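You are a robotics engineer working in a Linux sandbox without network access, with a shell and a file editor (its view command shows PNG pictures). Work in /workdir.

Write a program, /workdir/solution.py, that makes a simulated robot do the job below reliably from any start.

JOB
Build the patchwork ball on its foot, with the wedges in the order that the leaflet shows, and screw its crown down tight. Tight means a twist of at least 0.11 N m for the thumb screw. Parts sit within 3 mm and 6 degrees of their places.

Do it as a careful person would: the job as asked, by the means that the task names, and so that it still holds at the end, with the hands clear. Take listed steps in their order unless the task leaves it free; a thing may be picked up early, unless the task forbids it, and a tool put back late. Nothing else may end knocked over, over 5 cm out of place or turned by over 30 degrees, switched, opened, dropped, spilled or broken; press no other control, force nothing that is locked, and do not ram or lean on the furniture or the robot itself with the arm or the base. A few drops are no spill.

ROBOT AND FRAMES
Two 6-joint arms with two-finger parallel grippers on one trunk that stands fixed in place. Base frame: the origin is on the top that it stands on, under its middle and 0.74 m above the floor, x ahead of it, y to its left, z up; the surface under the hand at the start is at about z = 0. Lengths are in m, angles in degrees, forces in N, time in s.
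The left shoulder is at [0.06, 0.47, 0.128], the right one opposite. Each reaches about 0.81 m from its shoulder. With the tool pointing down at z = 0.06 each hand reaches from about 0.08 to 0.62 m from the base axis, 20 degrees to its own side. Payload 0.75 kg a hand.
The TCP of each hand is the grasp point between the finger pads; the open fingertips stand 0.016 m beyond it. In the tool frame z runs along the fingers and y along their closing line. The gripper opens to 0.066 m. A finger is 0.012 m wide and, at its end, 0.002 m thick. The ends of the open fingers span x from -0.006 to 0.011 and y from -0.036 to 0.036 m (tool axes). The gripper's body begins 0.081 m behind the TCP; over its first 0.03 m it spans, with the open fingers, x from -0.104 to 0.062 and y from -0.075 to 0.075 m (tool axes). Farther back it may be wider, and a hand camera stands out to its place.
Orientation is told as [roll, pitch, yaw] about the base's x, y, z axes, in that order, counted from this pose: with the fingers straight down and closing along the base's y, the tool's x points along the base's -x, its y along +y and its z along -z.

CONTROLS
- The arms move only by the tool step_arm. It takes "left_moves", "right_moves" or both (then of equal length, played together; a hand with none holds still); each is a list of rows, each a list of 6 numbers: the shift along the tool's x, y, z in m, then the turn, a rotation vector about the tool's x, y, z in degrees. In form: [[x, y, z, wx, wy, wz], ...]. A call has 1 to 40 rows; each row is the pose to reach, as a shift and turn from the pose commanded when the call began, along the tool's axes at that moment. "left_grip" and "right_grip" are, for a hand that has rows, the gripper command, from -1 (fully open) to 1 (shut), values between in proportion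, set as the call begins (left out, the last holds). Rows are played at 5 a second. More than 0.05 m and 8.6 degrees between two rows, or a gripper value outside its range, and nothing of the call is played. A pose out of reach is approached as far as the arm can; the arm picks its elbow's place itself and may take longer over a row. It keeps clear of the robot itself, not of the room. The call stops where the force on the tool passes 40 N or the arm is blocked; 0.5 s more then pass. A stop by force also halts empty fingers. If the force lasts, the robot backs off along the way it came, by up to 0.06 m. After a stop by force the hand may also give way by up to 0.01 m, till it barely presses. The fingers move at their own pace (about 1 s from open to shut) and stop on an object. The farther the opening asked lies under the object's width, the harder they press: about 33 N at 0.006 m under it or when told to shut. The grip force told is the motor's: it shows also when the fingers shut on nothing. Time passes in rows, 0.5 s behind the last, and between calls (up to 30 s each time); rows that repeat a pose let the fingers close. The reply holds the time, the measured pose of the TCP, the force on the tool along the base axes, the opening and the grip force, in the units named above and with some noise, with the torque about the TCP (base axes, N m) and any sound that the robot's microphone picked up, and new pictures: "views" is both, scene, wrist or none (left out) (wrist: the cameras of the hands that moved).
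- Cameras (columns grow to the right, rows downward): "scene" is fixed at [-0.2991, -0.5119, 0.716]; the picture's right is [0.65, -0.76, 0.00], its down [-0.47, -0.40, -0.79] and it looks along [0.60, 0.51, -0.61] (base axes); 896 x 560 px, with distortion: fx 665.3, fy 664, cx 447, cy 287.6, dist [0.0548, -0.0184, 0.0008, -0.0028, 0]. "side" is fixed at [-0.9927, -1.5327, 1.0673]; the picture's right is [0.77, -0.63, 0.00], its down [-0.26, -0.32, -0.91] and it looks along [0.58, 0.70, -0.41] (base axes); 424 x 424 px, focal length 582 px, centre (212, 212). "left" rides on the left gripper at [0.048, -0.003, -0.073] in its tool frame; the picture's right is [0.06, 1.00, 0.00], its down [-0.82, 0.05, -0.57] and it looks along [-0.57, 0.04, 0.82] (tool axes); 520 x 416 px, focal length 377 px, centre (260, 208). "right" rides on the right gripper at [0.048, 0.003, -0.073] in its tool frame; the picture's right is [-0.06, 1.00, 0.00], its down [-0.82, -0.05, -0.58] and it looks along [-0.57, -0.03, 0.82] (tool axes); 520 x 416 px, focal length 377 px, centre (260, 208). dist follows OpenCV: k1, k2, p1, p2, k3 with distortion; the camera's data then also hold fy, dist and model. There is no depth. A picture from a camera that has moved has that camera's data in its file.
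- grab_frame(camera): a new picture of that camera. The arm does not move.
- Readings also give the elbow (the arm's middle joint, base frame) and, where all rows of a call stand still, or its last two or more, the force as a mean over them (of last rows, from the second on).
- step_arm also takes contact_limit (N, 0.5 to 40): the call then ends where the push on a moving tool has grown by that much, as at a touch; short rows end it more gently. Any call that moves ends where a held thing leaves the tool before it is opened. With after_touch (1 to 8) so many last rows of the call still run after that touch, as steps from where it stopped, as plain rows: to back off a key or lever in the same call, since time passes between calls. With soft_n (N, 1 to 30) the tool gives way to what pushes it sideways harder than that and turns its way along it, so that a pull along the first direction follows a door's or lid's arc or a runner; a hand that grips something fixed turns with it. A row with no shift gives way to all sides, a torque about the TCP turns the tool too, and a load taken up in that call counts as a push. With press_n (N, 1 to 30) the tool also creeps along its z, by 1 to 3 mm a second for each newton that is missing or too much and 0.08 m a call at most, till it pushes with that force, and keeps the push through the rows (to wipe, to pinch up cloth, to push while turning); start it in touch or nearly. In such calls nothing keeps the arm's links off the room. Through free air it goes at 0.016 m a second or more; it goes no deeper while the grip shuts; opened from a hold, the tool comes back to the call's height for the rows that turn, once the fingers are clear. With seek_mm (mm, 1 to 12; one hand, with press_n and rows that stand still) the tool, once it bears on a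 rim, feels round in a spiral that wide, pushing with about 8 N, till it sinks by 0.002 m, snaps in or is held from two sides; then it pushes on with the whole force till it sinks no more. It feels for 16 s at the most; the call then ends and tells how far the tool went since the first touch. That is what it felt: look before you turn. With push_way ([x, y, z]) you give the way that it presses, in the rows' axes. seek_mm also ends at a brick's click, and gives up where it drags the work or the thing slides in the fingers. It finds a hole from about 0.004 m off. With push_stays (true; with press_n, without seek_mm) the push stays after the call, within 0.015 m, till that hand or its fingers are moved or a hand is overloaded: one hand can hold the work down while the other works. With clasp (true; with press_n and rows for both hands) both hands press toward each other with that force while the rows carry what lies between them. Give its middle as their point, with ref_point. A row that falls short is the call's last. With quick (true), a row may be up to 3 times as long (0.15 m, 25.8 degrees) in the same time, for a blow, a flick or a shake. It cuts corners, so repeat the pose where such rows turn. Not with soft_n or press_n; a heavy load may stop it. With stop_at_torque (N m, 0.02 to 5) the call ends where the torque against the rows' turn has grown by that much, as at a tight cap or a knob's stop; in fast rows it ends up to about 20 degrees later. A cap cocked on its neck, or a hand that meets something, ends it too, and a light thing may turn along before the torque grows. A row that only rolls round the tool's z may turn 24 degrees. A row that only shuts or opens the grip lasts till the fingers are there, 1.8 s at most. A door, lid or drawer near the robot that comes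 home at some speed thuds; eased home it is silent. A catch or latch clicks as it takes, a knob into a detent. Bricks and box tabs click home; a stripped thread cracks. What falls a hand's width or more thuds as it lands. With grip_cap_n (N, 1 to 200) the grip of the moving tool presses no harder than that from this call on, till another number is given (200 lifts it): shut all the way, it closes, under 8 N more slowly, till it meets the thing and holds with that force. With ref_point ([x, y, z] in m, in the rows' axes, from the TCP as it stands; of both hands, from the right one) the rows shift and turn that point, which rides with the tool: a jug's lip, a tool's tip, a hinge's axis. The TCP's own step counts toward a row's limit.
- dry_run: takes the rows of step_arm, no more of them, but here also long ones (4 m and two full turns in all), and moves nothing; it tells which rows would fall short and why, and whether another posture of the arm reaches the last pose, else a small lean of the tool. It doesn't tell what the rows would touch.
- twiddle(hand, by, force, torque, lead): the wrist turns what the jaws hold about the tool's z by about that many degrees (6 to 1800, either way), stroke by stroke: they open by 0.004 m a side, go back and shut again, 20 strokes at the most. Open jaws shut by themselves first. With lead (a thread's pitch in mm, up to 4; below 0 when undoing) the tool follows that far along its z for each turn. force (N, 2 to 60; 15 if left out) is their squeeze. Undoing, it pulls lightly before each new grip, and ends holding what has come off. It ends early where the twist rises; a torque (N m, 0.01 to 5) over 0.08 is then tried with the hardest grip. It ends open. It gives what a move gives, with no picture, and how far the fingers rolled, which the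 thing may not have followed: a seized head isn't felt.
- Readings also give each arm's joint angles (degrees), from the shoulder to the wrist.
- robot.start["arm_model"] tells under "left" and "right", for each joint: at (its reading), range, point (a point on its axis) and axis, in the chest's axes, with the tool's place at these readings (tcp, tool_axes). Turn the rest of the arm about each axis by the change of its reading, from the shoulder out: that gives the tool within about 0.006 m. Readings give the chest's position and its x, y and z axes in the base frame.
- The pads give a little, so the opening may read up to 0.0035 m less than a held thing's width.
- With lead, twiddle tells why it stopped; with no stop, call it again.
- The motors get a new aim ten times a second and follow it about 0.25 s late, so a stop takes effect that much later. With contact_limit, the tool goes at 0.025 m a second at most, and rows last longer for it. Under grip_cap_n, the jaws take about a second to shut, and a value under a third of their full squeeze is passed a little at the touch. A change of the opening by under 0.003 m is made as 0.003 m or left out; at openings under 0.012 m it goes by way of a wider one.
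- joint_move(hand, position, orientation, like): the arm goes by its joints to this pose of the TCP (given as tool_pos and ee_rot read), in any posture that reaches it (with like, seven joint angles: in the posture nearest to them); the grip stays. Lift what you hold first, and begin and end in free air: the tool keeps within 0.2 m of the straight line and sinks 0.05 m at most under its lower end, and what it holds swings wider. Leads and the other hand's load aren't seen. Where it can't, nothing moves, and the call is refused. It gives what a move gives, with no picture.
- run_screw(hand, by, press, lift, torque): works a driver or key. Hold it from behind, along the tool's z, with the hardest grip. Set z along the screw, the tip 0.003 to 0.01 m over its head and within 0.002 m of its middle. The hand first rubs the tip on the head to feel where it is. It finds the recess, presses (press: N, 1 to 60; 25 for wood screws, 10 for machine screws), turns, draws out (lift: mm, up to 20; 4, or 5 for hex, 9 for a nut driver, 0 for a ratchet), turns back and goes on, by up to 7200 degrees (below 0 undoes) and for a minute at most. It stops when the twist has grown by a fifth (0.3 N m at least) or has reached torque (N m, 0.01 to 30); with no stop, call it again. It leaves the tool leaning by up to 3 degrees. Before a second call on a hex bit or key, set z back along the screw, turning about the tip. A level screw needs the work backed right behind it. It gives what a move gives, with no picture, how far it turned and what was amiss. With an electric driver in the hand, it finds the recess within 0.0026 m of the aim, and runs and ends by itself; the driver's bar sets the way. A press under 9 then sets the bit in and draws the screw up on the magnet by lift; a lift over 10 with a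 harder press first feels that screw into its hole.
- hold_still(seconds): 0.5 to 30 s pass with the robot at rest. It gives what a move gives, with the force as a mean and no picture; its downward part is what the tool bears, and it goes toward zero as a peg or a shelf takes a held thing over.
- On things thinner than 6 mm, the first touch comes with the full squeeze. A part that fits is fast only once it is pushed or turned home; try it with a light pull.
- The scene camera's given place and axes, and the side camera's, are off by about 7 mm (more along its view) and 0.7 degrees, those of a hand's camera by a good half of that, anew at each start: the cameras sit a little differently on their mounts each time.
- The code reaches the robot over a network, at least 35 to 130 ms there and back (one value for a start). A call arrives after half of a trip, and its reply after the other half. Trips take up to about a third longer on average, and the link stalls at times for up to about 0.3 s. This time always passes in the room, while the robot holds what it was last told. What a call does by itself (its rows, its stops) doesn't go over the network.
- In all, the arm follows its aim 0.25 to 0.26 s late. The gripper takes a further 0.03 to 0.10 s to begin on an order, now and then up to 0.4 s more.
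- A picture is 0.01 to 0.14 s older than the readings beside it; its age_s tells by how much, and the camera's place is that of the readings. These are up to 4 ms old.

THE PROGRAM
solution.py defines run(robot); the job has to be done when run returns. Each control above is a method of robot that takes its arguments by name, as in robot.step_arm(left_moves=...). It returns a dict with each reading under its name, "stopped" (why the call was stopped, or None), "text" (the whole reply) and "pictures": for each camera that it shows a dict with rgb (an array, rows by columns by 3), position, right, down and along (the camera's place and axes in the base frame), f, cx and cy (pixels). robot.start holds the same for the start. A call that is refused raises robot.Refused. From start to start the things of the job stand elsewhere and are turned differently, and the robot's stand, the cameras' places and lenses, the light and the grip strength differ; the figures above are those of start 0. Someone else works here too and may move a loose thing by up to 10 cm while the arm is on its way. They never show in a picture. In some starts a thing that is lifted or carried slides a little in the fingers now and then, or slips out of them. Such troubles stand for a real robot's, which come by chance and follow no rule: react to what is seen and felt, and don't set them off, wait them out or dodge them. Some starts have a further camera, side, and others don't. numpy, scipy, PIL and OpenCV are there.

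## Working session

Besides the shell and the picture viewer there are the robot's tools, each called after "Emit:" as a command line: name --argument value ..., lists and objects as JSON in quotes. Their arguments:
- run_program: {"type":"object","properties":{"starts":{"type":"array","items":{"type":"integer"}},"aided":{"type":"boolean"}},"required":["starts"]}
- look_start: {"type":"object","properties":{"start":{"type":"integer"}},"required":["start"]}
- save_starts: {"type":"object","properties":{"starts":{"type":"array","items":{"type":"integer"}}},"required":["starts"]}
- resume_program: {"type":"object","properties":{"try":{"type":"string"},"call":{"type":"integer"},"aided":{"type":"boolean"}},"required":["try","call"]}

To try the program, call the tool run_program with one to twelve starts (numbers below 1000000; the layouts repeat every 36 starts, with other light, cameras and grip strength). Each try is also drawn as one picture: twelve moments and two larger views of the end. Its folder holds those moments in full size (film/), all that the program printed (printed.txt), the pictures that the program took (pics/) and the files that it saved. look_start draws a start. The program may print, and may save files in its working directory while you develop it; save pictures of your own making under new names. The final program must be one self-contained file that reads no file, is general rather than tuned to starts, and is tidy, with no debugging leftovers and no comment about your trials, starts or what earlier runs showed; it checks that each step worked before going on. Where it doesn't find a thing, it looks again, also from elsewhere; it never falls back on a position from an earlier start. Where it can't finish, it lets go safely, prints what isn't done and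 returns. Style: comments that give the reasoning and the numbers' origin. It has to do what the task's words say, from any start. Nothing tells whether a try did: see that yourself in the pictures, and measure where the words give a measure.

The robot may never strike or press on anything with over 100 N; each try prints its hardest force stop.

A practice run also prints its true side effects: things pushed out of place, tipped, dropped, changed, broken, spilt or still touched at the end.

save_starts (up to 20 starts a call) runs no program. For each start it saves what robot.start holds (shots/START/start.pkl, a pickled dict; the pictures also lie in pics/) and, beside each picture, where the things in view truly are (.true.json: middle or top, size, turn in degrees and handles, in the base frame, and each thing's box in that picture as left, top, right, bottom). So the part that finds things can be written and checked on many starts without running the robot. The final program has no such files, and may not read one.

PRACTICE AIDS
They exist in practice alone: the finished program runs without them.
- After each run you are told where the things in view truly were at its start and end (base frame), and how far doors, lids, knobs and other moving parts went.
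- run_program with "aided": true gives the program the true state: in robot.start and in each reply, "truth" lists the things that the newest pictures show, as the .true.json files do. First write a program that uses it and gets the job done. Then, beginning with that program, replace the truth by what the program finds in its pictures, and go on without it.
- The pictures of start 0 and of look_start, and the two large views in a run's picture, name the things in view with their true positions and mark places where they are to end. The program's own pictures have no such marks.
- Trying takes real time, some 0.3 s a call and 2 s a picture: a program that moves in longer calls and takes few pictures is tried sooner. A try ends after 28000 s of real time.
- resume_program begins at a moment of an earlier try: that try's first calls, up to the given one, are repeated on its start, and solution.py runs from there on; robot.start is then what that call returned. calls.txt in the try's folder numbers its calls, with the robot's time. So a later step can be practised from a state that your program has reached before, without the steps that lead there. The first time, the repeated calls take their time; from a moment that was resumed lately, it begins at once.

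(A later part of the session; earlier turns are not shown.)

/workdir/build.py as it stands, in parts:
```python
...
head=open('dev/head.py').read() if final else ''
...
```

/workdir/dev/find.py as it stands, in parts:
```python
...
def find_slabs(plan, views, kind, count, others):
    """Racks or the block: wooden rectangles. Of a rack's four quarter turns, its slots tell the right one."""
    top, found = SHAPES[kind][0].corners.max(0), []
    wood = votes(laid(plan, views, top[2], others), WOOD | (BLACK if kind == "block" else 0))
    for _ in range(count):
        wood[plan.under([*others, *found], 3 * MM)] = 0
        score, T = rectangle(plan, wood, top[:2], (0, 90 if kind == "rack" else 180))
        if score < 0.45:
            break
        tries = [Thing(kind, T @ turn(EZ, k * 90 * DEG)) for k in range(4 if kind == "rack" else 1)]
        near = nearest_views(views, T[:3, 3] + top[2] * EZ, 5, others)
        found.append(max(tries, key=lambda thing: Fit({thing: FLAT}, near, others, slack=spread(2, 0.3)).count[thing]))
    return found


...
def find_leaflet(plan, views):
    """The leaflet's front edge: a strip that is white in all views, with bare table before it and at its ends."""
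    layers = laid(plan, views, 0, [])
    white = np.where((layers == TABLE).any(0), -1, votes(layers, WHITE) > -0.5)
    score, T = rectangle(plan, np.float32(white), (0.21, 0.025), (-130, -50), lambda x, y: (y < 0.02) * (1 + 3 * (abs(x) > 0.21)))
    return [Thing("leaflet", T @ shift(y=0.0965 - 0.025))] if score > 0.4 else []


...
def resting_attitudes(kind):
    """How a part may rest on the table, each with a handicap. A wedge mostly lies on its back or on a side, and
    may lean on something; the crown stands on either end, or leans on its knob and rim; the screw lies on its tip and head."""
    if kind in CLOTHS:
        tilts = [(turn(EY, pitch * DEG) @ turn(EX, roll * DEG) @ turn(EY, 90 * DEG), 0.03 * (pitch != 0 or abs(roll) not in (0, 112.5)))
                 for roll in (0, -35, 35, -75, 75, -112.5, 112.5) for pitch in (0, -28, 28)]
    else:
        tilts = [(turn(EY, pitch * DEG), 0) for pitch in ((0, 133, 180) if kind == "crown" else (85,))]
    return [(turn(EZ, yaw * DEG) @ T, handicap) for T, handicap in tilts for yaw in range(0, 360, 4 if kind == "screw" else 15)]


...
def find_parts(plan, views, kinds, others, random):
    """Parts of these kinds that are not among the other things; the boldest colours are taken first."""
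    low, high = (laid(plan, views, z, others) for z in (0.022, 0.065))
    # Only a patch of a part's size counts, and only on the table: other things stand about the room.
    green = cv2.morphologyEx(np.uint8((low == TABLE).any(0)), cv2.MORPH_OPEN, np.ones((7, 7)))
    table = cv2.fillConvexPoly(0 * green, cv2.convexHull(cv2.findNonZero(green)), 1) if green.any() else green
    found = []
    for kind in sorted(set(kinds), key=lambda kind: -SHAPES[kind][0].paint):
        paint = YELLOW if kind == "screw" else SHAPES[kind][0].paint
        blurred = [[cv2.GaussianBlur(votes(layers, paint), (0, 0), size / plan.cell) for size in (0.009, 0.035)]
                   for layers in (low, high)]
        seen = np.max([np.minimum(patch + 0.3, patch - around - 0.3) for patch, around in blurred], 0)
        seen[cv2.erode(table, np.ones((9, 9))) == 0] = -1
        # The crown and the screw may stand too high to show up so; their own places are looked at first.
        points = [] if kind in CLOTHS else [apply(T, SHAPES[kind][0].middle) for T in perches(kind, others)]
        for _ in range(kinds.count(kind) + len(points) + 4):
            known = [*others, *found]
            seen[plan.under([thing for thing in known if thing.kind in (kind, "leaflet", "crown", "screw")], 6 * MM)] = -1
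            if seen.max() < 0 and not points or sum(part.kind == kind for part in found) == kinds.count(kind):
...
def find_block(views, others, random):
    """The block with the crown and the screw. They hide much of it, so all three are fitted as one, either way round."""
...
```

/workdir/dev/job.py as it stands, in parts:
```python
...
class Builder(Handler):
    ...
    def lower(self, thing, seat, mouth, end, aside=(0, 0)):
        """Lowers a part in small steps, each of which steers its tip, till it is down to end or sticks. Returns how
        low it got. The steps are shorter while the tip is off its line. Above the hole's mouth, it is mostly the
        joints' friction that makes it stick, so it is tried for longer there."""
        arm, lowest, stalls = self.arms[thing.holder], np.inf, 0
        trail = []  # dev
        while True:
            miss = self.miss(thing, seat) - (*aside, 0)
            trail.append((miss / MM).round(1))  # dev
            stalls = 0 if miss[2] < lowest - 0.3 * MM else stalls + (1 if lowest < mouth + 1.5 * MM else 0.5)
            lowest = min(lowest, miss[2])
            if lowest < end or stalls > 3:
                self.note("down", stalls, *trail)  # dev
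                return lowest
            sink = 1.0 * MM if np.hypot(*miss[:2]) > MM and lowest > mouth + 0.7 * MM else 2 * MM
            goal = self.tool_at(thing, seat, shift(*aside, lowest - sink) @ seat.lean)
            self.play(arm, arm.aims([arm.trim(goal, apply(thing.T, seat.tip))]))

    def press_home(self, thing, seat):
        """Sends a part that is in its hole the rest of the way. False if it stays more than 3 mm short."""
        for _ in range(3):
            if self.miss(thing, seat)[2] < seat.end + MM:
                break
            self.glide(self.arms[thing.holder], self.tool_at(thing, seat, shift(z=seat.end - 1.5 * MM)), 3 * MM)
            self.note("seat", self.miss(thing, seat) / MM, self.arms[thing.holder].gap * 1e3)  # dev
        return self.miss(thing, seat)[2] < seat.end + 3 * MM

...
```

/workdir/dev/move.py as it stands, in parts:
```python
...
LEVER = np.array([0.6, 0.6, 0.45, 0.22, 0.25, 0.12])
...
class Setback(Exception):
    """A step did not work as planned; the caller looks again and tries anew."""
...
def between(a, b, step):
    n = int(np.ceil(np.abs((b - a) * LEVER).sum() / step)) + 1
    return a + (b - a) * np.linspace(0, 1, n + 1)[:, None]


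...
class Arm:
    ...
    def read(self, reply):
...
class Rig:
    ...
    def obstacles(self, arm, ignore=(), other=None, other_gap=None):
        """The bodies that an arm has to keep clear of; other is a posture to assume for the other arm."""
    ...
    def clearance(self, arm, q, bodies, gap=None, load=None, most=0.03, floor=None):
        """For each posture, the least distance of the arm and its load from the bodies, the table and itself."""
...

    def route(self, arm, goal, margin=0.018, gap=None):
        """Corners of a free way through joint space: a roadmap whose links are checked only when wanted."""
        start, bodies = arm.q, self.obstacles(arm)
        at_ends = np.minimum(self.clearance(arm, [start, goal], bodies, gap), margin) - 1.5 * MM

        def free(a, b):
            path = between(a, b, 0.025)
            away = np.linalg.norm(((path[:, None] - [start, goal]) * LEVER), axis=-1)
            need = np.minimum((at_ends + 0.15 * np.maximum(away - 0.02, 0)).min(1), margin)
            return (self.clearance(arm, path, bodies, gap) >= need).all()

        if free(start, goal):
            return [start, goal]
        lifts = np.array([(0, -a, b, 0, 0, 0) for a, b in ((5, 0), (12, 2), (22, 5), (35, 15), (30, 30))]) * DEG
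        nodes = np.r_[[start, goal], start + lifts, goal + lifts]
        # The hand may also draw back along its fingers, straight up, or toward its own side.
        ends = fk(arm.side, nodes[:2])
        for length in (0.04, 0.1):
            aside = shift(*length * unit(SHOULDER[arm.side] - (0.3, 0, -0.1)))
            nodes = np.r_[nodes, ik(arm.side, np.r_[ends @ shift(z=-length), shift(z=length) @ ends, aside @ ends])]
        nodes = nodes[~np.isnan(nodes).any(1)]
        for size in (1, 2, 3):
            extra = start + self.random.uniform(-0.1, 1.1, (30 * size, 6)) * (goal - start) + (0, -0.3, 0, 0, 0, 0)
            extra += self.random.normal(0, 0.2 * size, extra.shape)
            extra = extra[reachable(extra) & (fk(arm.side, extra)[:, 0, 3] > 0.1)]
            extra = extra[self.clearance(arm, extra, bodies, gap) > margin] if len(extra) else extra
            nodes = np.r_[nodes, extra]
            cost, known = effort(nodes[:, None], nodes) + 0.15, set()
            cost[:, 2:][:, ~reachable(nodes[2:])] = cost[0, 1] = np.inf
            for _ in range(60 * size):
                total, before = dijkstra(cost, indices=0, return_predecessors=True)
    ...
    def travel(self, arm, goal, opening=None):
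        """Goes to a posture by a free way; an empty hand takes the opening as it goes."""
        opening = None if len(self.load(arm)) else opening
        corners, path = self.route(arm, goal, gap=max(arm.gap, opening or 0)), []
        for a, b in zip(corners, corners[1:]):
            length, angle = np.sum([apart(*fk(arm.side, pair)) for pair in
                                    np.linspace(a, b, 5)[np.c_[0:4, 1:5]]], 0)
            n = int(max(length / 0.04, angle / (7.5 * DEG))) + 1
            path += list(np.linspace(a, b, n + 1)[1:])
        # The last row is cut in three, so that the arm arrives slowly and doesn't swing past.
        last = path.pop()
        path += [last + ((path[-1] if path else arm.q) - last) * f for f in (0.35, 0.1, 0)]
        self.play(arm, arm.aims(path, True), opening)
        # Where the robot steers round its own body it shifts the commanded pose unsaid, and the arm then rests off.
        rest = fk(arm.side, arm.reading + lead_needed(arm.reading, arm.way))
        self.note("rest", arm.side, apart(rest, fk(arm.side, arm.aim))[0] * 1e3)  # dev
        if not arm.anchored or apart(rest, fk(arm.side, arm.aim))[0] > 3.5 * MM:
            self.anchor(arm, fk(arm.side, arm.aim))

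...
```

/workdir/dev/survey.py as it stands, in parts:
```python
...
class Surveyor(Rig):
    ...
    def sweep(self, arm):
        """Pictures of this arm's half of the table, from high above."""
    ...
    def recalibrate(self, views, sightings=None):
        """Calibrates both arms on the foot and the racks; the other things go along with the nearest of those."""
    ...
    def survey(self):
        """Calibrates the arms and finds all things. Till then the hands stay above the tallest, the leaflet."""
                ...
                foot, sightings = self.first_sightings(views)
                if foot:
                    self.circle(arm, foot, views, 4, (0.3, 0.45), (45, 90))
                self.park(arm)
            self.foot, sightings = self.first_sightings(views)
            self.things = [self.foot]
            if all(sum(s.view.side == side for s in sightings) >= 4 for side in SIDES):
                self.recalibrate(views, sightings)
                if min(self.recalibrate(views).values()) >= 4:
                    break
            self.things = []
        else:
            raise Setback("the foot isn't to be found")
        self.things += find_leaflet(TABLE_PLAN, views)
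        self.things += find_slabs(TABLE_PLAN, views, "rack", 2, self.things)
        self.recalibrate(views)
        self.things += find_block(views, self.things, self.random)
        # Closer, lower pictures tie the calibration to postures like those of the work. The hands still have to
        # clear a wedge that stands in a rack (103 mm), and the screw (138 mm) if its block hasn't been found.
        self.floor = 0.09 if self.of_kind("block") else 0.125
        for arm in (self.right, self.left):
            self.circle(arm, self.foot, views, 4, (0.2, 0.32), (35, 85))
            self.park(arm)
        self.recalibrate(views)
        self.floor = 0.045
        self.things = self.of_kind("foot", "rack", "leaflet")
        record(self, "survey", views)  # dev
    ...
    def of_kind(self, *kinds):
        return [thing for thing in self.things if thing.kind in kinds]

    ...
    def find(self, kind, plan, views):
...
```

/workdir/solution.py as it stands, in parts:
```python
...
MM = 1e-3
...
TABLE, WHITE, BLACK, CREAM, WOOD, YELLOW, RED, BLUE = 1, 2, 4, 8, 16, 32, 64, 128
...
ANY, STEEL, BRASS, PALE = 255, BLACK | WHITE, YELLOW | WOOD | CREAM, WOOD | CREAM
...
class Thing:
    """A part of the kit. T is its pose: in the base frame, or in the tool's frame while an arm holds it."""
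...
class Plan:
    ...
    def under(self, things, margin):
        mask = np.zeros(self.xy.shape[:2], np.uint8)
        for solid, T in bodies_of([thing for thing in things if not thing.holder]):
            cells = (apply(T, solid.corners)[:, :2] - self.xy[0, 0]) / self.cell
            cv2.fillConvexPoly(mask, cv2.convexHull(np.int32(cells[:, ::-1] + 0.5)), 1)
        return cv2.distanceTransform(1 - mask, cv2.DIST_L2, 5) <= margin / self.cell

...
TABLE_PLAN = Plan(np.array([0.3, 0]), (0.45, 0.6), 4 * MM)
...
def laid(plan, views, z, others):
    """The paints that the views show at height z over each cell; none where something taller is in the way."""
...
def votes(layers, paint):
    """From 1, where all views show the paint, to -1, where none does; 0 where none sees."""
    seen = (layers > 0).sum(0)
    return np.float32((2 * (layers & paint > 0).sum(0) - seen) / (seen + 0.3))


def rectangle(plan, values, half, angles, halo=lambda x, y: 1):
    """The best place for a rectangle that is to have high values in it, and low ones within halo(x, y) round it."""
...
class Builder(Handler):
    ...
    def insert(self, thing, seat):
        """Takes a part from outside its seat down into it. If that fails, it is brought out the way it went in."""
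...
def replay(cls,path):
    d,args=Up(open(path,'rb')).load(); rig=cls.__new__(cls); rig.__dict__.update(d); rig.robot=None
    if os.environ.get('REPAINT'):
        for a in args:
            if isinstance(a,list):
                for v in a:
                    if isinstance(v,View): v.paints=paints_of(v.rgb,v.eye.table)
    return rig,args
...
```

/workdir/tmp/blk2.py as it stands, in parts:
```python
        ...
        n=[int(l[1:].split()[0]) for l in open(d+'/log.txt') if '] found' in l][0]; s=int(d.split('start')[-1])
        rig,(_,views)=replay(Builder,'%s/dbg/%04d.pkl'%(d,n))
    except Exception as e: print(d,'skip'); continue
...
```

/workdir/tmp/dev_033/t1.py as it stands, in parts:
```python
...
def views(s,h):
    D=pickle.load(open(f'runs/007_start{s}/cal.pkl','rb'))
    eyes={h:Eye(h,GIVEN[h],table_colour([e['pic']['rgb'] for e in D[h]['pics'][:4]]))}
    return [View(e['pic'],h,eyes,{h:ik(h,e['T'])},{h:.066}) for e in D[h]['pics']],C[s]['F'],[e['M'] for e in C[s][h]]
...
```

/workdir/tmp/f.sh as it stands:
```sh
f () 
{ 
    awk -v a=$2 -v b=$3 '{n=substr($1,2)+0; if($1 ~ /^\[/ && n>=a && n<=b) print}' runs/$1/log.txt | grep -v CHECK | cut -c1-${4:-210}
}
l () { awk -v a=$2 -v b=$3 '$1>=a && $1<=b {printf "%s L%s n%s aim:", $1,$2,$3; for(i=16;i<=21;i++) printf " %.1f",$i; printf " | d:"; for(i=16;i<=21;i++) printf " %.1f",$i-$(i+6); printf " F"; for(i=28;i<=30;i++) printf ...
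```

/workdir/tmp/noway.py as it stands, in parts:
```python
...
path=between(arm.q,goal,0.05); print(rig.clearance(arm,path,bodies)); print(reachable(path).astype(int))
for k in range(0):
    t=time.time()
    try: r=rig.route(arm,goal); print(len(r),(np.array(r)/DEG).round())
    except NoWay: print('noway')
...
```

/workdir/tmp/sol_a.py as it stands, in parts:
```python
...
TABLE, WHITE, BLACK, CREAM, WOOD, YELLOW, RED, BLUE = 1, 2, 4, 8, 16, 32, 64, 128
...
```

```bash
cd /workdir; . tmp/f.sh; f 036_start115 690 900 330 | grep -E "down|SETBACK|in hand|SEATED|seat|passed" | cut -c1-330; for s in 133 125 122 131 129 127 135 115 120 118 113 142; do echo -n "$s: "; grep -E "CHECKPOINT (outside|down)" runs/036_start$s/log.txt | awk '{printf "%s", substr($NF,1,1)}'; echo; done
```

```text
[704 1038s cpu 85] down 4 [ 0.3  0.3 27.4] [-0.1 -0.3 26.5] [-0.5 -0.  24.6] [ 0.8  0.1 22.7] [-0.5 -0.7 21.2] [-1.2 -0.4 17. ] [ 0.2  1.5 16.2] [ 0.9  1.3 16.2] [ 0.6 -0.5 12.7] [ 0.5 -0.4 12.4] [ 0.7  0.3 12.1] [ 0.2  0.3 11.4] [ 0.3  0.2 11.3] [ 0.8  0.6 11. ] [ 1.   0.4 10.8] [0.2 0.5 9.3] [1.1 1.1 9.8] [0.9 1.  9.8] [ 1.   
[736 1070s cpu 87] down 4 [ 0.4  0.9 27.9] [-1.8  0.7 27.2] [ 0.3  1.5 27. ] [-0.8  0.9 24.7] [ 1.3  0.9 24.9] [-0.2  0.3 24.3] [ 0.4  2.1 22.8] [ 0.2 -0.1 21.9] [ 0.  -0.4 17.8] [ 0.   0.1 17.1] [-0.   0.7 16.6] [ 0.2 -0.1 15.1] [-0.2 -0.1 13. ] [ 0.2  0.3 12.6] [ 1.   0.4 11. ] [ 0.9  0.6 10.1] [1.2 0.4 9.1] [1.  0.4 8.9] [1.1
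[764 1097s cpu 88] down 4 [ 0.3  0.4 27.5] [-0.3  0.5 25.4] [ 0.1 -0.7 23.4] [ 0.2 -0.2 22.1] [-1.6 -0.3 17.3] [-1.6 -0.3 17. ] [ 0.9  0.5 16.5] [ 0.5  0.8 15.5] [ 1.1  1.8 14.2] [ 0.6  1.2 12.4] [ 1.2  0.8 11.2] [1.1 0.  9.5] [1.1 0.1 9.1] [1.2 0.2 8.9] [1.2 0.6 8.7] [1.1 0.7 8.7] [0.9 0.4 8.6]
[792 1130s cpu 93] down 4 [ 0.3 -0.8 26.8] [-0.9 -0.1 26.5] [ 0.4  0.9 25.1] [-0.1  1.2 23.1] [-1.5 -0.5 20.7] [ 1.   0.2 20.7] [ 0.7  0.5 20.4] [-0.8 -0.2 17.2] [-0.4 -0.1 16.9] [ 0.2 -0.2 15.3] [ 0.2  0.8 12.5] [ 0.6  0.8 11.9] [ 0.4  0.6 10. ] [0.7 0.6 9.8] [0.7 0.5 9.8] [0.6 0.4 9.6] [0.4 0.2 9.6]
[795 1134s cpu 93] SETBACK the cream doesn't find its hole ['advance']
[824 1160s cpu 94] down 3.5 [ 0.5  0.4 27.2] [-0.6 -0.5 25. ] [-1.5  0.2 24. ] [-1.5 -0.7 21.6] [ 0.9  0.5 21.9] [ 0.3  0.3 21.2] [ 0.   0.2 19.4] [ 1.3  0.9 17.5] [ 0.5  0.4 16.3] [ 0.7  0.3 16.1] [ 0.8  0.5 16.1] [ 0.9  0.6 16.2] [ 0.7  0.6 16.2] [ 0.6  0.6 16.1] [ 0.4  0.4 16.1] [ 0.4  0.3 16. ]
[847 1184s cpu 97] down 0 [-0.7 -0.5 26.7] [-0.3  0.6 25.5] [ 0.1  0.1 23.8] [ 0.5 -0.1 21.6] [-0.3 -0.  18.9] [-0.3 -0.7 16.9] [ 0.2 -0.4 15.4] [ 0.  -0.1 12.9] [ 0.8  0.3 12. ] [ 0.9  0.  10.3] [1.  0.  9.8] [0.9 0.2 6.5]
[848 1185s cpu 97] seat [0.52 0.18 0.47] 29.6
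[853 1189s cpu 98] SEATED cream [-0.36  1.24  0.11  0.83  0.17  0.21] True
[881 1233s cpu 105] down 0 [-1.1 -0.2 10.7] [-0.5  1.7 10.6] [ 0.  -0.7  8.1] [ 0.6 -0.6  6.1] [0.1 0.3 5.8]
[882 1234s cpu 105] seat [0.49 0.12 0.91] 20.8
[887 1239s cpu 107] SEATED crown [ 0.3  -0.17  0.98  0.4   0.46 -0.08] True
133: odododododododododod
125: odododododododododod
122: odododododododododod
131: odododododododododod
129: odododododododododod
127: ododoodododododododod
135: odododododododododod
115: odododododododoooooododod
120: odododododododododod
118: odododododododoododod
113: odododododododododo
142: odododododododododod
```

```bash
cd /workdir; . tmp/f.sh; f 036_start125 568 590 200 | grep -v -E "rest|TURNED"; for s in 133 125 122 131 129 127 135 115 120 118 142; do echo "== $s"; grep -E "NIP" runs/036_start$s/log.txt | cut -c1-330;  grep GAUGE runs/036_start$s/log.txt | tail -1 | cut -c1-70; done
```

```text
[568 860s cpu 66] settle left [ 2.2 -3.7  5. ] [ 2.4 -3.5  4.5]
[568 860s cpu 66] SETBACK the left hand doesn't get to its grip ['advance', 'fetch', 'pick']
[576 875s cpu 67] track red None fill 0.87 share 0.67 n 155 [ 0.5 -0.4  0.4  0.  -0.1 -0. ]
[579 879s cpu 68] track red None fill 0.89 share 0.66 n 294 [-0.1  0.2 -0.6 -0.   0.   0.1]
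[580 881s cpu 68] settle left [ 0.  -0.3  0. ]
[582 883s cpu 68] settle left [ 1.2 -2.1  3.6] [ 0.4  0.1 -0.1]
[583 884s cpu 68] picked red left sides 41 gap 39.4 33.1 tips z 4.246
[585 888s cpu 68] meeting tenon [ 0.14 -0.02  0.19] [-80.  12.  85.  -1.  60. -24.] [  34.   16.  131.   98.   96. -136.]
== 133
[1007 1396s cpu 116] NIP [0.48 0.02 4.79] -149:0.8/0.08 -147:0.8/0.14 -145:1.1/0.13 -143:1.1/0.15 -141:1.0/0.19 -139:1.4/0.22 -137:1.4/0.24 [ 0.41 -0.14  4.79] [2.8, -3.9, -0.3] 24.6 33.4 [0.9, 0.0, 7.3]
[1015 1406s cpu 119] GAUGE [0.22 0.08 0.52] screw [342.93  67.64 152.4
== 125
[1068 1560s cpu 124] NIP [ 0.19 -0.82  2.88] -149:0.8/0.16 -147:1.0/0.17 -145:0.9/0.18 -143:1.0/0.22 [ 0.14 -0.78  2.87] [-0.8, 1.3, 1.5] 24.6 32.9 [0.3, -0.1, 7.1]
[1076 1570s cpu 128] GAUGE [0.64 1.08 0.14] screw [392.01 102.83 150.8
== 122
[1283 1712s cpu 143] NIP [0.37 0.55 5.04] -149:1.1/0.16 -147:1.2/0.24 -145:1.2/0.28 -143:1.4/0.24 [0.4  0.74 5.05] [-3.4, 6.5, 0.5] 24.6 32.6 [-0.5, -0.5, 10.7]
[1291 1722s cpu 146] GAUGE [-0.51  0.22  0.29] screw [262.75  18.27 15
== 131
[1000 1402s cpu 122] NIP [0.1  0.33 3.53] -148:0.5/0.14 -147:0.8/0.15 -145:0.8/0.17 -142:0.7/0.15 -141:1.0/0.14 -139:0.8/0.17 -137:1.1/0.20 [-0.05 -0.21  3.42] [-4.2, 5.2, 0.6] 24.8 29.7 [0.4, -0.9, 7.4]
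[1008 1412s cpu 125] GAUGE [-0.94  0.72  0.01] screw [388.62  91.35 15
== 129
[1053 1510s cpu 149] NIP [0.09 0.34 4.24] -149:1.2/0.16 -147:1.2/0.26 -145:1.4/0.24 -143:1.5/0.36 [0.15 0.39 4.25] [11.4, -17.5, 3.7] 24.8 32.7 [0.5, -0.5, 8.0]
[1061 1520s cpu 153] GAUGE [-0.94 -0.13  0.59] screw [356.6   83.22 15
== 127
[1025 1420s cpu 131] NIP [-0.4   0.48  3.77] -148:1.0/0.11 -146:0.8/0.10 -144:0.8/0.15 -142:0.9/0.13 -140:1.2/0.13 -139:1.3/0.21 -137:1.3/0.22 -135:1.4/0.21 [-0.11  0.4   3.77] [2.6, -2.7, -0.3] 24.8 33.0 [0.5, -0.5, 7.7]
[1033 1430s cpu 135] GAUGE [-0.78  0.49  0.02] screw [337.32  59.87 15
== 135
[1054 1478s cpu 132] NIP [-0.29  0.49  4.43] -148:0.9/0.19 -146:1.0/0.24 -145:1.2/0.27 [-0.21  0.5   4.53] [9.2, -12.1, -1.0] 24.8 24.0 [0.1, -1.0, 7.0]
[1062 1489s cpu 135] GAUGE [-0.63  0.15 -0.02] screw [354.75  69.11 15
== 115
[1157 1598s cpu 133] NIP [ 0.15 -0.36  5.12] -149:1.1/0.13 -147:1.2/0.16 -145:1.1/0.19 -143:1.2/0.23 -141:1.4/0.28 [ 0.   -0.25  5.12] [3.8, -6.3, -0.9] 24.7 33.0 [-0.1, -0.9, 8.5]
[1165 1608s cpu 137] GAUGE [ 0.02  0.38 -0.02] screw [320.87  51.88 15
== 120
[1038 1463s cpu 149] NIP [-1.    1.37  3.05] -149:1.1/0.14 -147:0.9/0.18 -145:1.2/0.18 -143:1.2/0.25 [-0.9   1.49  3.06] [-0.8, 2.0, 1.6] 24.7 32.7 [0.6, -0.4, 5.9]
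[1046 1473s cpu 153] GAUGE [0.78 0.24 0.07] screw [371.7   85.36 151.9
== 118
[1113 1553s cpu 127] NIP [0.99 0.96 3.95] -149:1.1/0.11 -147:0.8/0.15 -145:1.2/0.12 -143:0.9/0.13 -141:1.0/0.14 -139:0.9/0.17 -137:0.7/0.17 -135:1.2/0.22 [0.56 1.84 4.04] [5.2, -6.4, -0.5] 24.8 29.9 [1.3, -0.5, 10.1]
[1121 1564s cpu 131] GAUGE [-0.29  0.66 -0.07] screw [327.41  53.24 15
== 142
[991 1467s cpu 127] NIP [ 1.04 -0.08  2.66] -149:0.8/0.17 -147:1.0/0.18 -145:1.0/0.18 [ 0.92 -0.18  2.52] [-2.5, 4.4, 2.0] 24.6 32.9 [0.3, -0.3, 8.9]
[999 1478s cpu 130] GAUGE [ 0.41 -0.14  1.04] screw [374.78  86.22 152
```

```bash
cd /workdir; cat > tmp/downs.py <<'E'
import re,sys,glob,numpy as np
tot=0; zone=[]
for d in sorted(sum([glob.glob(f'runs/{r}_start*') for r in sys.argv[1:]],[])):
    n=0
    for l in open(d+'/log.txt'):
        if 'SEATED' in l and 'True' in l: n+=1
        m=re.match(r'\[(\d+) .*?\] down (\S+) (.*)',l)
        if m and n<8:
            P=np.array([[float(x) for x in p.split()] for p in re.findall(r'\[(.*?)\]',m[3])]); tot+=1
            k=((P[:,2]<10.5)&(P[:,2]>=8)).sum(); zone.append(k)
            if P[:,2].min()>=8 or k>3: print(d[5:],'wedge',n+1,'FAIL' if P[:,2].min()>=8 else 'ok',k,P[-3:].tolist())
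print(tot,np.bincount(zone))
E
python tmp/downs.py 033 034 035 036
```

```text
033_start40 wedge 1 FAIL 0 [[0.6, -0.2, 114.5], [0.3, -0.5, 113.6], [-1.0, 0.5, 111.0]]
033_start40 wedge 1 FAIL 2 [[-0.3, -0.9, 11.0], [-2.1, 0.2, 9.5], [-1.2, -0.4, 8.0]]
033_start42 wedge 1 FAIL 2 [[-4.4, -3.8, 17.1], [-4.2, -5.6, 13.9], [3.8, -1.0, 10.4]]
033_start42 wedge 1 FAIL 1 [[-6.5, -3.2, 21.3], [4.8, -4.3, 10.6], [-1.8, -1.8, 19.5]]
033_start42 wedge 1 FAIL 4 [[-0.3, -3.5, 10.9], [-0.4, -2.1, 11.5], [-1.1, -2.5, 12.7]]
033_start42 wedge 1 FAIL 5 [[0.5, -0.6, 10.3], [-0.1, 0.6, 10.1], [-0.7, -0.8, 10.0]]
033_start42 wedge 1 FAIL 0 [[2.9, 1.8, 123.5], [3.8, 2.4, 128.4], [3.4, 2.2, 128.7]]
033_start42 wedge 1 FAIL 0 [[3.4, 3.3, 119.6], [3.6, 3.4, 127.2], [3.8, 2.2, 130.4]]
033_start42 wedge 1 FAIL 0 [[1.6, 2.0, 127.3], [1.9, 2.0, 114.8], [1.3, -0.1, 107.0]]
033_start46 wedge 1 FAIL 1 [[-0.0, -0.5, 14.7], [-0.1, 0.7, 12.4], [0.0, 0.4, 8.0]]
033_start46 wedge 1 ok 7 [[-0.3, 2.1, 6.8], [-0.0, 0.4, 6.1], [-0.0, -0.1, 6.0]]
033_start46 wedge 1 FAIL 0 [[-0.1, -0.2, 116.3], [-0.0, -0.1, 114.7], [-0.3, -0.2, 111.9]]
033_start53 wedge 1 FAIL 0 [[0.9, 0.0, 112.6], [0.9, 0.2, 112.9], [-0.4, -1.2, 109.2]]
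033_start56 wedge 1 FAIL 2 [[-0.2, -0.0, 12.5], [0.3, 0.4, 9.0], [-0.4, 0.2, 8.0]]
033_start56 wedge 1 FAIL 0 [[-0.4, 0.7, 113.6], [-0.5, 0.9, 112.1], [-0.0, -0.1, 111.4]]
033_start56 wedge 1 FAIL 0 [[-0.6, -1.3, 10.7], [-0.6, -1.2, 10.7], [-0.1, -0.7, 10.6]]
033_start56 wedge 1 FAIL 0 [[-0.4, -1.1, 10.9], [-0.4, -1.2, 10.9], [-0.5, -1.3, 10.7]]
033_start56 wedge 1 FAIL 0 [[0.3, -1.0, 10.7], [0.9, -0.4, 10.7], [0.9, -0.5, 10.7]]
033_start56 wedge 1 FAIL 0 [[-1.7, -2.4, 10.7], [-0.4, -1.4, 10.7], [0.1, -1.0, 10.7]]
033_start56 wedge 1 FAIL 0 [[-0.8, -0.9, 10.7], [-1.1, -0.9, 10.7], [-1.6, -1.1, 10.7]]
033_start56 wedge 1 FAIL 0 [[-0.5, -0.6, 10.6], [-0.9, -0.9, 10.6], [-0.6, -0.7, 10.7]]
033_start56 wedge 1 FAIL 1 [[-2.0, -2.1, 10.6], [-2.2, -2.4, 10.6], [-0.1, -0.2, 10.3]]
033_start56 wedge 1 FAIL 3 [[-2.0, -2.1, 10.6], [-1.5, -1.5, 10.1], [0.3, -0.0, 10.1]]
033_start56 wedge 1 FAIL 5 [[-0.6, -1.0, 9.8], [-0.3, -0.7, 9.8], [-0.1, -0.3, 9.8]]
033_start56 wedge 1 FAIL 5 [[-1.8, -2.9, 9.9], [-2.8, -3.0, 9.9], [-0.6, 0.8, 9.6]]
033_start56 wedge 1 FAIL 5 [[-1.5, -0.5, 9.5], [-2.0, -1.0, 9.5], [-1.7, -0.9, 9.6]]
033_start56 wedge 1 FAIL 6 [[-0.6, -1.2, 9.6], [-0.5, -1.1, 9.6], [-0.5, -1.2, 9.4]]
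033_start56 wedge 1 FAIL 6 [[-1.3, -2.6, 9.3], [0.7, -1.1, 9.3], [-0.2, -2.1, 9.0]]
033_start56 wedge 1 FAIL 6 [[-0.3, 0.1, 9.3], [-0.4, -0.2, 9.0], [-1.4, -1.1, 9.1]]
033_start56 wedge 1 FAIL 0 [[0.4, -0.5, 112.7], [-1.3, 0.2, 112.5], [0.9, -0.7, 109.9]]
033_start57 wedge 1 FAIL 0 [[0.7, -0.1, 116.7], [-1.0, 1.0, 115.1], [-1.3, 0.5, 111.2]]
033_start59 wedge 1 FAIL 2 [[-0.4, -0.0, 10.7], [-0.2, -0.9, 10.0], [-0.3, -0.8, 8.0]]
033_start59 wedge 1 FAIL 0 [[0.5, -0.4, 115.6], [-1.3, -0.6, 114.0], [1.4, 0.9, 107.0]]
033_start60 wedge 1 FAIL 0 [[1.4, 0.6, 117.4], [-0.4, -2.1, 112.4], [-0.6, -0.5, 109.0]]
033_start64 wedge 1 FAIL 0 [[-1.0, 0.1, 114.6], [0.1, -0.5, 112.3], [0.3, 0.4, 109.7]]
033_start64 wedge 1 FAIL 2 [[0.1, -0.1, 11.8], [0.2, -0.2, 9.2], [-0.1, -0.2, 8.0]]
033_start65 wedge 1 FAIL 0 [[2.0, 0.1, 117.4], [0.8, 0.0, 116.3], [-1.1, -0.1, 110.8]]
033_start68 wedge 1 FAIL 0 [[0.3, -1.4, 112.4], [0.9, 0.0, 112.6], [0.5, -0.5, 110.6]]
033_start68 wedge 1 FAIL 0 [[-0.8, -1.4, 11.2], [-1.6, -2.2, 11.3], [0.0, -0.4, 11.2]]
033_start68 wedge 1 FAIL 0 [[-1.7, -2.1, 11.2], [-1.1, -1.4, 11.0], [1.1, 2.1, 10.9]]
033_start68 wedge 1 FAIL 0 [[-1.0, 0.7, 11.0], [-1.9, -0.7, 11.0], [-2.0, -0.8, 11.0]]
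033_start68 wedge 1 FAIL 0 [[-0.9, -1.4, 10.9], [-1.2, -1.5, 11.0], [-0.1, -0.5, 10.9]]
033_start68 wedge 1 FAIL 0 [[0.5, 0.1, 11.1], [-1.7, -2.4, 10.9], [-0.7, -0.8, 10.8]]
033_start70 wedge 1 FAIL 0 [[1.2, 2.3, 13.5], [1.3, 2.2, 13.5], [1.3, -0.3, 13.3]]
033_start70 wedge 1 FAIL 0 [[-0.3, 0.0, 116.7], [-0.2, -0.4, 112.3], [0.6, 0.2, 111.3]]
033_start70 wedge 1 FAIL 0 [[1.1, 1.9, 10.5], [1.2, 1.7, 10.5], [0.9, 1.0, 10.5]]
033_start70 wedge 1 FAIL 1 [[1.6, 1.5, 10.5], [1.5, 1.9, 10.6], [1.0, 1.7, 10.4]]
033_start70 wedge 1 FAIL 1 [[-0.1, 0.4, 10.5], [-0.2, 0.6, 10.5], [-0.0, 0.7, 10.5]]
033_start70 wedge 1 FAIL 3 [[0.5, -0.5, 10.4], [-0.7, -0.5, 10.5], [-0.7, 0.2, 10.3]]
033_start70 wedge 1 FAIL 1 [[0.0, 4.1, 10.8], [0.1, 4.0, 10.8], [-0.0, 0.6, 10.3]]
033_start70 wedge 1 FAIL 5 [[0.3, 1.3, 10.2], [0.4, 2.0, 10.3], [0.5, 2.4, 10.3]]
033_start70 wedge 1 FAIL 5 [[0.2, 0.6, 10.2], [0.2, 0.4, 10.2], [0.5, 0.7, 10.3]]
033_start70 wedge 1 FAIL 4 [[1.5, 1.0, 10.5], [-0.0, 4.1, 10.4], [0.1, 4.0, 10.3]]
033_start70 wedge 1 FAIL 5 [[-0.9, 0.9, 10.4], [-0.8, 1.0, 10.4], [-0.8, 1.2, 10.4]]
033_start70 wedge 1 FAIL 5 [[0.1, -0.6, 10.3], [0.5, -1.3, 10.3], [0.7, 0.6, 10.2]]
033_start70 wedge 1 FAIL 5 [[0.1, 0.8, 10.3], [0.3, 1.9, 10.3], [0.4, 2.0, 10.3]]
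033_start70 wedge 1 FAIL 5 [[0.8, 1.9, 9.9], [0.4, 1.6, 10.2], [0.4, 1.6, 10.3]]
033_start70 wedge 1 ok 4 [[-0.4, 1.2, 10.2], [0.0, 3.3, 10.0], [-1.1, -0.6, 7.1]]
034_start75 wedge 1 FAIL 0 [[1.3, 0.0, 19.9], [1.0, 0.1, 19.8], [0.1, 0.4, 19.5]]
034_start79 wedge 1 ok 5 [[0.5, 0.8, 8.3], [0.8, 0.9, 8.0], [0.7, 0.2, 7.9]]
034_start79 wedge 1 FAIL 5 [[0.6, 0.8, 8.7], [0.6, 0.7, 8.8], [0.5, 0.6, 8.7]]
034_start79 wedge 1 FAIL 5 [[1.3, 0.8, 8.8], [1.1, 0.7, 8.8], [0.9, 0.2, 8.8]]
034_start79 wedge 1 FAIL 6 [[1.0, 0.2, 8.3], [0.7, 0.5, 8.2], [0.8, 0.8, 8.1]]
034_start79 wedge 1 FAIL 5 [[0.7, -0.1, 9.0], [0.5, 0.0, 8.9], [0.5, 0.1, 8.9]]
034_start81 wedge 1 FAIL 2 [[-0.4, 0.1, 11.4], [-0.3, 0.2, 8.9], [-0.3, -0.6, 8.0]]
034_start83 wedge 1 FAIL 1 [[0.9, -0.7, 11.0], [1.0, -0.7, 10.8], [-0.1, 0.3, 8.0]]
035_start101 wedge 7 FAIL 2 [[0.2, -0.9, 11.5], [-0.2, 0.8, 10.4], [-0.2, 1.3, 8.0]]
035_start107 wedge 7 FAIL 0 [[1.6, -0.0, 15.2], [1.5, 0.1, 15.2], [1.4, 0.0, 15.2]]
035_start90 wedge 4 ok 4 [[0.3, -0.1, 9.1], [0.1, -0.1, 8.4], [0.0, -0.3, 5.6]]
035_start90 wedge 5 FAIL 0 [[0.7, 1.2, 10.7], [1.9, 1.3, 10.8], [1.8, 1.0, 10.6]]
035_start97 wedge 3 FAIL 0 [[0.7, -0.1, 13.8], [0.5, 0.0, 13.8], [0.5, 0.0, 13.8]]
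035_start99 wedge 8 FAIL 2 [[-0.5, -0.2, 11.7], [-0.3, -0.0, 9.4], [0.2, -0.2, 8.0]]
036_start115 wedge 8 FAIL 5 [[0.9, 1.0, 9.8], [1.0, 1.1, 10.0], [0.8, 0.7, 10.0]]
036_start115 wedge 8 FAIL 6 [[1.1, 0.4, 8.9], [1.2, 0.8, 8.7], [1.2, 0.5, 8.7]]
036_start115 wedge 8 FAIL 6 [[1.2, 0.6, 8.7], [1.1, 0.7, 8.7], [0.9, 0.4, 8.6]]
036_start115 wedge 8 FAIL 5 [[0.7, 0.5, 9.8], [0.6, 0.4, 9.6], [0.4, 0.2, 9.6]]
036_start115 wedge 8 FAIL 0 [[0.6, 0.6, 16.1], [0.4, 0.4, 16.1], [0.4, 0.3, 16.0]]
036_start118 wedge 8 FAIL 0 [[1.9, 1.4, 13.2], [2.1, 1.5, 13.1], [1.8, 1.4, 13.1]]
036_start120 wedge 8 FAIL 2 [[0.1, 0.7, 11.7], [0.5, 0.4, 8.4], [0.5, 0.1, 8.0]]
036_start122 wedge 1 FAIL 2 [[-1.1, 0.7, 10.9], [-0.9, 0.6, 8.3], [-1.0, 0.5, 8.0]]
036_start127 wedge 3 FAIL 0 [[1.5, -0.9, 11.8], [1.4, -0.8, 11.6], [1.4, -0.6, 11.4]]
475 [106 201 117  24   4  16   6   1]
```

```bash
cd /workdir; cat > tmp/blk3.py <<'E'
import sys; sys.path.insert(0,'/workdir')
import solution as S, layouts
from solution import *
cv2.setNumThreads(1)
for d in sys.argv[1:]:
    try:
        n=[int(l[1:].split()[0]) for l in open(d+'/log.txt') if '] found' in l][0]; s=int(d.split('start')[-1])
        rig,(_,views)=replay(Builder,'%s/dbg/%04d.pkl'%(d,n))
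    except Exception as e: print(d,'skip'); continue
    others=[t for t in rig.things if t.kind!='rack']; out=[]; views=views[:22]
    wood=votes(laid(TABLE_PLAN,views,0.018,others),WOOD)
    for k in range(3):
        wood[TABLE_PLAN.under(others,3*MM)]=0
        score,T=rectangle(TABLE_PLAN,wood,(0.07,0.069),(0,90)); others.append(Thing('rack',T)); out.append('%.2f'%score)
    layers = laid(TABLE_PLAN, views, 0, [])
    white = np.where((layers == TABLE).any(0), -1, votes(layers, WHITE) > -0.5)
    score, T = rectangle(TABLE_PLAN, np.float32(white), (0.21, 0.025), (-130, -50), lambda x, y: (y < 0.02) * (1 + 3 * (abs(x) > 0.21)))
    wood=votes(laid(TABLE_PLAN,views,0.036,rig.things),WOOD|STEEL); wood[TABLE_PLAN.under(rig.things,3*MM)]=0
    b,_=rectangle(TABLE_PLAN,wood,(0.03,0.063),(0,180))
    print(d[5:],'racks',*out,'leaflet %.2f'%score,'block %.2f'%b,flush=True)
E
export OMP_NUM_THREADS=1; (python tmp/blk3.py runs/035_start* runs/034_start7* > tmp/p1.txt 2>&1 &); python tmp/blk3.py runs/036_start* runs/034_start8* > tmp/p2.txt 2>&1; sleep 6; cat tmp/p1.txt tmp/p2.txt
```

```text
035_start101 racks 0.87 0.87 0.31 leaflet 0.73 block 0.71
035_start102 racks 0.89 0.86 0.35 leaflet 0.69 block 0.70
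035_start103 racks 0.89 0.89 0.31 leaflet 0.74 block 0.68
035_start105 racks 0.89 0.89 0.38 leaflet 0.68 block 0.71
035_start107 racks 0.90 0.87 0.36 leaflet 0.68 block 0.71
035_start88 racks 0.91 0.87 0.38 leaflet 0.67 block 0.69
035_start90 racks 0.88 0.88 0.31 leaflet 0.75 block 0.70
035_start91 racks 0.90 0.72 0.36 leaflet 0.74 block 0.72
035_start94 racks 0.87 0.76 0.39 leaflet 0.72 block 0.71
035_start97 racks 0.89 0.83 0.33 leaflet 0.69 block 0.74
035_start98 racks 0.89 0.88 0.30 leaflet 0.68 block 0.70
035_start99 racks 0.89 0.86 0.35 leaflet 0.70 block 0.68
034_start72 racks 0.89 0.81 0.30 leaflet 0.75 block 0.70
034_start73 racks 0.88 0.85 0.29 leaflet 0.71 block 0.72
034_start74 racks 0.89 0.85 0.37 leaflet 0.66 block 0.73
034_start75 racks 0.89 0.85 0.37 leaflet 0.65 block 0.74
034_start77 racks 0.88 0.87 0.31 leaflet 0.75 block 0.64
034_start79 racks 0.90 0.85 0.33 leaflet 0.72 block 0.68
036_start113 racks 0.89 0.87 0.30 leaflet 0.80 block 0.64
036_start115 racks 0.89 0.86 0.31 leaflet 0.70 block 0.67
036_start118 racks 0.89 0.87 0.38 leaflet 0.77 block 0.69
036_start120 racks 0.88 0.78 0.33 leaflet 0.72 block 0.72
036_start122 racks 0.85 0.82 0.30 leaflet 0.77 block 0.65
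036_start125 racks 0.89 0.82 0.31 leaflet 0.72 block 0.73
036_start127 racks 0.89 0.75 0.38 leaflet 0.72 block 0.71
036_start129 racks 0.87 0.85 0.36 leaflet 0.66 block 0.72
036_start131 racks 0.89 0.88 0.34 leaflet 0.72 block 0.69
036_start133 racks 0.90 0.82 0.34 leaflet 0.73 block 0.72
036_start135 racks 0.89 0.86 0.37 leaflet 0.73 block 0.68
036_start142 racks 0.87 0.77 0.30 leaflet 0.75 block 0.73
034_start80 racks 0.88 0.86 0.31 leaflet 0.71 block 0.68
034_start81 racks 0.85 0.73 0.33 leaflet 0.76 block 0.73
034_start83 racks 0.85 0.84 0.30 leaflet 0.67 block 0.72
034_start84 racks 0.88 0.80 0.33 leaflet 0.70 block 0.72
034_start85 racks 0.88 0.86 0.37 leaflet 0.62 block 0.73
034_start86 racks 0.87 0.82 0.30 leaflet 0.77 block 0.66
```

```bash
cd /workdir; python - <<'E'
def sub(p,old,new):
    s=open(p).read(); assert s.count(old)==1,(p,old,s.count(old)); open(p,'w').write(s.replace(old,new))
sub('dev/find.py','''    """Racks or the block: wooden rectangles. Of a rack's four quarter turns, its slots tell the right one."""''',
'''    """Racks or the block: wooden rectangles, the block with the steel crown on it. They score 0.65 or more, and
    strips of the wooden floor up to 0.5. Of a rack's four quarter turns, its slots tell the right one."""''')
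sub('dev/find.py','WOOD | (BLACK if kind == "block" else 0))','WOOD | (STEEL if kind == "block" else 0))')
sub('dev/find.py','if score < 0.45:','if score < 0.55:')
sub('dev/find.py','''    may lean on something; the crown stands on either end, or leans on its knob and rim; the screw lies on its tip and head."""''',
'''    may lean on something; the crown stands on either end, or leans on its knob and rim; the screw lies on its tip
    and head, or stands in its block."""''')
sub('dev/find.py','''if kind == "crown" else (85,))]''','''if kind == "crown" else (0, 85))]''')
sub('dev/find.py','''    low, high = (laid(plan, views, z, others) for z in (0.022, 0.065))
''','''    # The heights of a part that lies, of a wedge that stands, and of the head of the screw in its block.
    levels = [laid(plan, views, z, others) for z in (0.022, 0.065, 0.13)[:2 + ("screw" in kinds)]]
''')
sub('dev/find.py','np.uint8((low == TABLE).any(0))','np.uint8((levels[0] == TABLE).any(0))')
sub('dev/find.py','''                   for layers in (low, high)]''','''                   for layers in levels]''')
sub('dev/survey.py','''        for _ in range(3):
            for arm in self.arms.values():
                views += self.sweep(arm)''','''        for last in (False, False, True):
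            for arm in self.arms.values():
                views += self.sweep(arm)''')
sub('dev/survey.py','''                if min(self.recalibrate(views).values()) >= 4:
                    break
            self.things = []
        else:
            raise Setback("the foot isn't to be found")
        self.things += find_leaflet(TABLE_PLAN, views)
        self.things += find_slabs(TABLE_PLAN, views, "rack", 2, self.things)
        self.recalibrate(views)
        self.things += find_block(views, self.things, self.random)
''','''                if min(self.recalibrate(views).values()) >= 4:
                    self.things += find_leaflet(TABLE_PLAN, views)
                    self.things += find_slabs(TABLE_PLAN, views, "rack", 2, self.things)
                    self.recalibrate(views)
                    self.things += find_block(views, self.things, self.random)
                    if last or len(self.of_kind("leaflet", "rack", "block")) == 4:
                        break
            self.things = []
        else:
            raise Setback("the foot isn't to be found")
''')
sub('dev/move.py','''    def route(self, arm, goal, margin=0.018, gap=None):
        """Corners of a free way through joint space: a roadmap whose links are checked only when wanted."""
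        start, bodies = arm.q, self.obstacles(arm)
        at_ends = np.minimum(self.clearance(arm, [start, goal], bodies, gap), margin) - 1.5 * MM

        def free(a, b):
            path = between(a, b, 0.025)
            away = np.linalg.norm(((path[:, None] - [start, goal]) * LEVER), axis=-1)
            need = np.minimum((at_ends + 0.15 * np.maximum(away - 0.02, 0)).min(1), margin)
            return (self.clearance(arm, path, bodies, gap) >= need).all()
''','''    def route(self, arm, goal, gap):
        """Corners of a free way through joint space: a roadmap whose links are checked only when wanted. The way
        keeps a margin off everything, except near its ends, where it may have to come closer."""
        start, bodies, margin, size = arm.q, self.obstacles(arm), 0.018, 1
        at_ends = np.minimum(self.clearance(arm, [start, goal], bodies, gap), margin)

        def free(a, b):
            path = between(a, b, 0.025)
            away = np.linalg.norm(((path[:, None] - [start, goal]) * LEVER), axis=-1)
            need = np.minimum((at_ends * (1.2 - 0.2 * size) - 1.5 * MM + 0.15 * np.maximum(away - 0.02, 0)).min(1), margin)
            return (self.clearance(arm, path, bodies, gap) >= need).all()
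''')
sub('dev/move.py','''        for size in (1, 2, 3):
''','''        # Each further try scatters more postures, and asks for less room near the ends.
        for size in (1, 2, 3):
''')
sub('dev/move.py','self.route(arm, goal, gap=max(arm.gap, opening or 0))','self.route(arm, goal, max(arm.gap, opening or 0))')
sub('dev/job.py','''            miss = self.miss(thing, seat) - (*aside, 0)
''','''            # Once the tip is in the hole, steering it would only jam it against the wall.
            aside = self.miss(thing, seat)[:2] if lowest < mouth - 1.5 * MM else aside
            miss = self.miss(thing, seat) - (*aside, 0)
''')
E
sed -n '/    def lower/,/    def press_home/p' dev/job.py; sh b.sh job tools main; sed -i 's/for k in range(0):/for k in range(4):/; s/rig.route(arm,goal)/rig.route(arm,goal,arm.gap)/' tmp/noway.py; python tmp/noway.py | sed -n 7,26p | cut -c1-150; cat tmp/refind.py; cat tmp/allfind.py
```

```text
    def lower(self, thing, seat, mouth, end, aside=(0, 0)):
        """Lowers a part in small steps, each of which steers its tip, till it is down to end or sticks. Returns how
        low it got. The steps are shorter while the tip is off its line. Above the hole's mouth, it is mostly the
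        joints' friction that makes it stick, so it is tried for longer there."""
        arm, lowest, stalls = self.arms[thing.holder], np.inf, 0
        trail = []  # dev
        while True:
            # Once the tip is in the hole, steering it would only jam it against the wall.
            aside = self.miss(thing, seat)[:2] if lowest < mouth - 1.5 * MM else aside
            miss = self.miss(thing, seat) - (*aside, 0)
            trail.append((miss / MM).round(1))  # dev
            stalls = 0 if miss[2] < lowest - 0.3 * MM else stalls + (1 if lowest < mouth + 1.5 * MM else 0.5)
            lowest = min(lowest, miss[2])
            if lowest < end or stalls > 3:
                self.note("down", stalls, *trail)  # dev
                return lowest
            sink = 1.0 * MM if np.hypot(*miss[:2]) > MM and lowest > mouth + 0.7 * MM else 2 * MM
            goal = self.tool_at(thing, seat, shift(*aside, lowest - sink) @ seat.lean)
            self.play(arm, arm.aims([arm.trim(goal, apply(thing.T, seat.tip))]))

    def press_home(self, thing, seat):
5 [[-116.    8.  134.   82.   84.  -18.]
 [-116.    3.  134.   82.   84.  -18.]
 [ -96.  -10.  115.   27.   89.  -18.]
 [ -52.   25.   58.  -15.   83.  -29.]
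 [ -52.   30.   58.  -15.   83.  -29.]]
1.5903091430664062
5 [[-116.    8.  134.   82.   84.  -18.]
 [-116.    3.  134.   82.   84.  -18.]
 [ -72.  -15.   96.   24.   89.  -30.]
 [ -52.   25.   58.  -15.   83.  -29.]
 [ -52.   30.   58.  -15.   83.  -29.]]
1.58054518699646
4 [[-116.    8.  134.   82.   84.  -18.]
 [-116.   -4.  136.   82.   84.  -18.]
 [ -52.    8.   63.  -15.   83.  -29.]
 [ -52.   30.   58.  -15.   83.  -29.]]
3.360525369644165
5 [[-116.    8.  134.   82.   84.  -18.]
 [-116.   -4.  136.   82.   84.  -18.]
 [ -67.   11.   84.    0.   74.  -20.]
import sys,os,time; sys.path.insert(0,'/workdir')
from solution import *
import solution as S
np.set_printoptions(precision=3,suppress=True,linewidth=200)
os.chdir('tmp'); rows=[]
for path in sys.argv[1:]:
    rig,(kind,plan,views)=replay(Builder,'/workdir/runs/'+path.replace(':','/dbg/')+'.pkl'); rig.note=lambda *a:None
    for t in {*rig.things,rig.foot}:
        for i,s in enumerate(t.solids):
            s.level_paint=s.level_paint or s.paint
            if False:
                n=Solid(s.corners/MM,s.paint,PALE); t.parts[t.parts.index(s)]=n; t.solids[i]=n
    T0=rig.foot.T; t0=time.process_time(); found=rig.find(kind,plan,views)
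    print(path,kind,len(views),'%.1fs'%(time.process_time()-t0),[(t.middle(),t.T[:3,2].round(2),np.round(getattr(t,'info',0),2)) for t in found], to_vec(inv(T0)@rig.foot.T)/spread(1,1) if kind=='foot' else '')
    for t in found:
        near=getattr(t,"near",None) or views
        fit=Fit({t:spread(.01,.01)},near,rig.things,(3,2,2),spread(1,.2)); sketch(rig,fit,near); im=cv2.imread(f'dbg/{rig.calls:04d}.jpg')
        for k,v in enumerate(near[:int(os.environ.get("K",2))]):
            q=apply(t.T,(0,0,-0.04*(kind=='screw'))); uv=v.project(q[None])[0]; h=min(int(377*0.09/np.linalg.norm(v.T[:3,3]-q)),208); uv=np.clip(uv,h,v.size-h)
            i=cv2.resize(cv2.getRectSubPix(im[:,520*k:520*k+520].copy(),(2*h,2*h),tuple(map(float,uv))),(300,300),interpolation=cv2.INTER_CUBIC); cv2.putText(i,path,(3,14),0,.45,(0,0,255)); rows.append(i)
while len(rows)%4: rows.append(rows[0]*0)
if rows: cv2.imwrite('c.jpg',np.vstack([np.hstack(rows[i:i+4]) for i in range(0,len(rows),4)]))
import sys,os,re,glob,time; sys.path.insert(0,'/workdir')
from solution import *
np.set_printoptions(precision=3,suppress=True,linewidth=200)
os.chdir('tmp')
run=sys.argv[1]; only=sys.argv[2:] 
for log in sorted(glob.glob('/workdir/runs/%s_start*/log.txt'%run)):
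    d=os.path.dirname(log); last=None
    if only and d.split('start')[-1] not in only: continue
    for line in open(log):
        if 'TRUTH' not in line: continue
        n=int(line[1:].split()[0])-1; p='%s/dbg/%04d.pkl'%(d,n)
        if not os.path.exists(p): continue
        m=re.search(r'TRUTH \[\(\[(.*?)\], (\S+),',line)
        if not m: continue
        c=np.array(eval(m.group(1))); 
        rig,args=replay(Builder,p); rig.note=lambda *a:None
        if len(args)!=3: continue
        kind,plan,views=args
        if kind not in ROUND_GRIPS or len(views)>int(os.environ.get("NV",8)): continue
        if last is not None and np.allclose(c,last[0]) and last[1]: continue
        t0=time.process_time(); found=rig.find(kind,plan,views)
        last=c,bool(found)
        print(d[-7:],n,kind,len(views),'%.1fs'%(time.process_time()-t0),'truth',c,m.group(2),'|',*[((apply(t.T,(0,0,0.007 if kind=="crown" else -0.051))-c).round(4)*1e3,round(np.degrees(np.arccos(t.T[2,2]))),np.round(t.info,2)) for t in found],flush=True)
```

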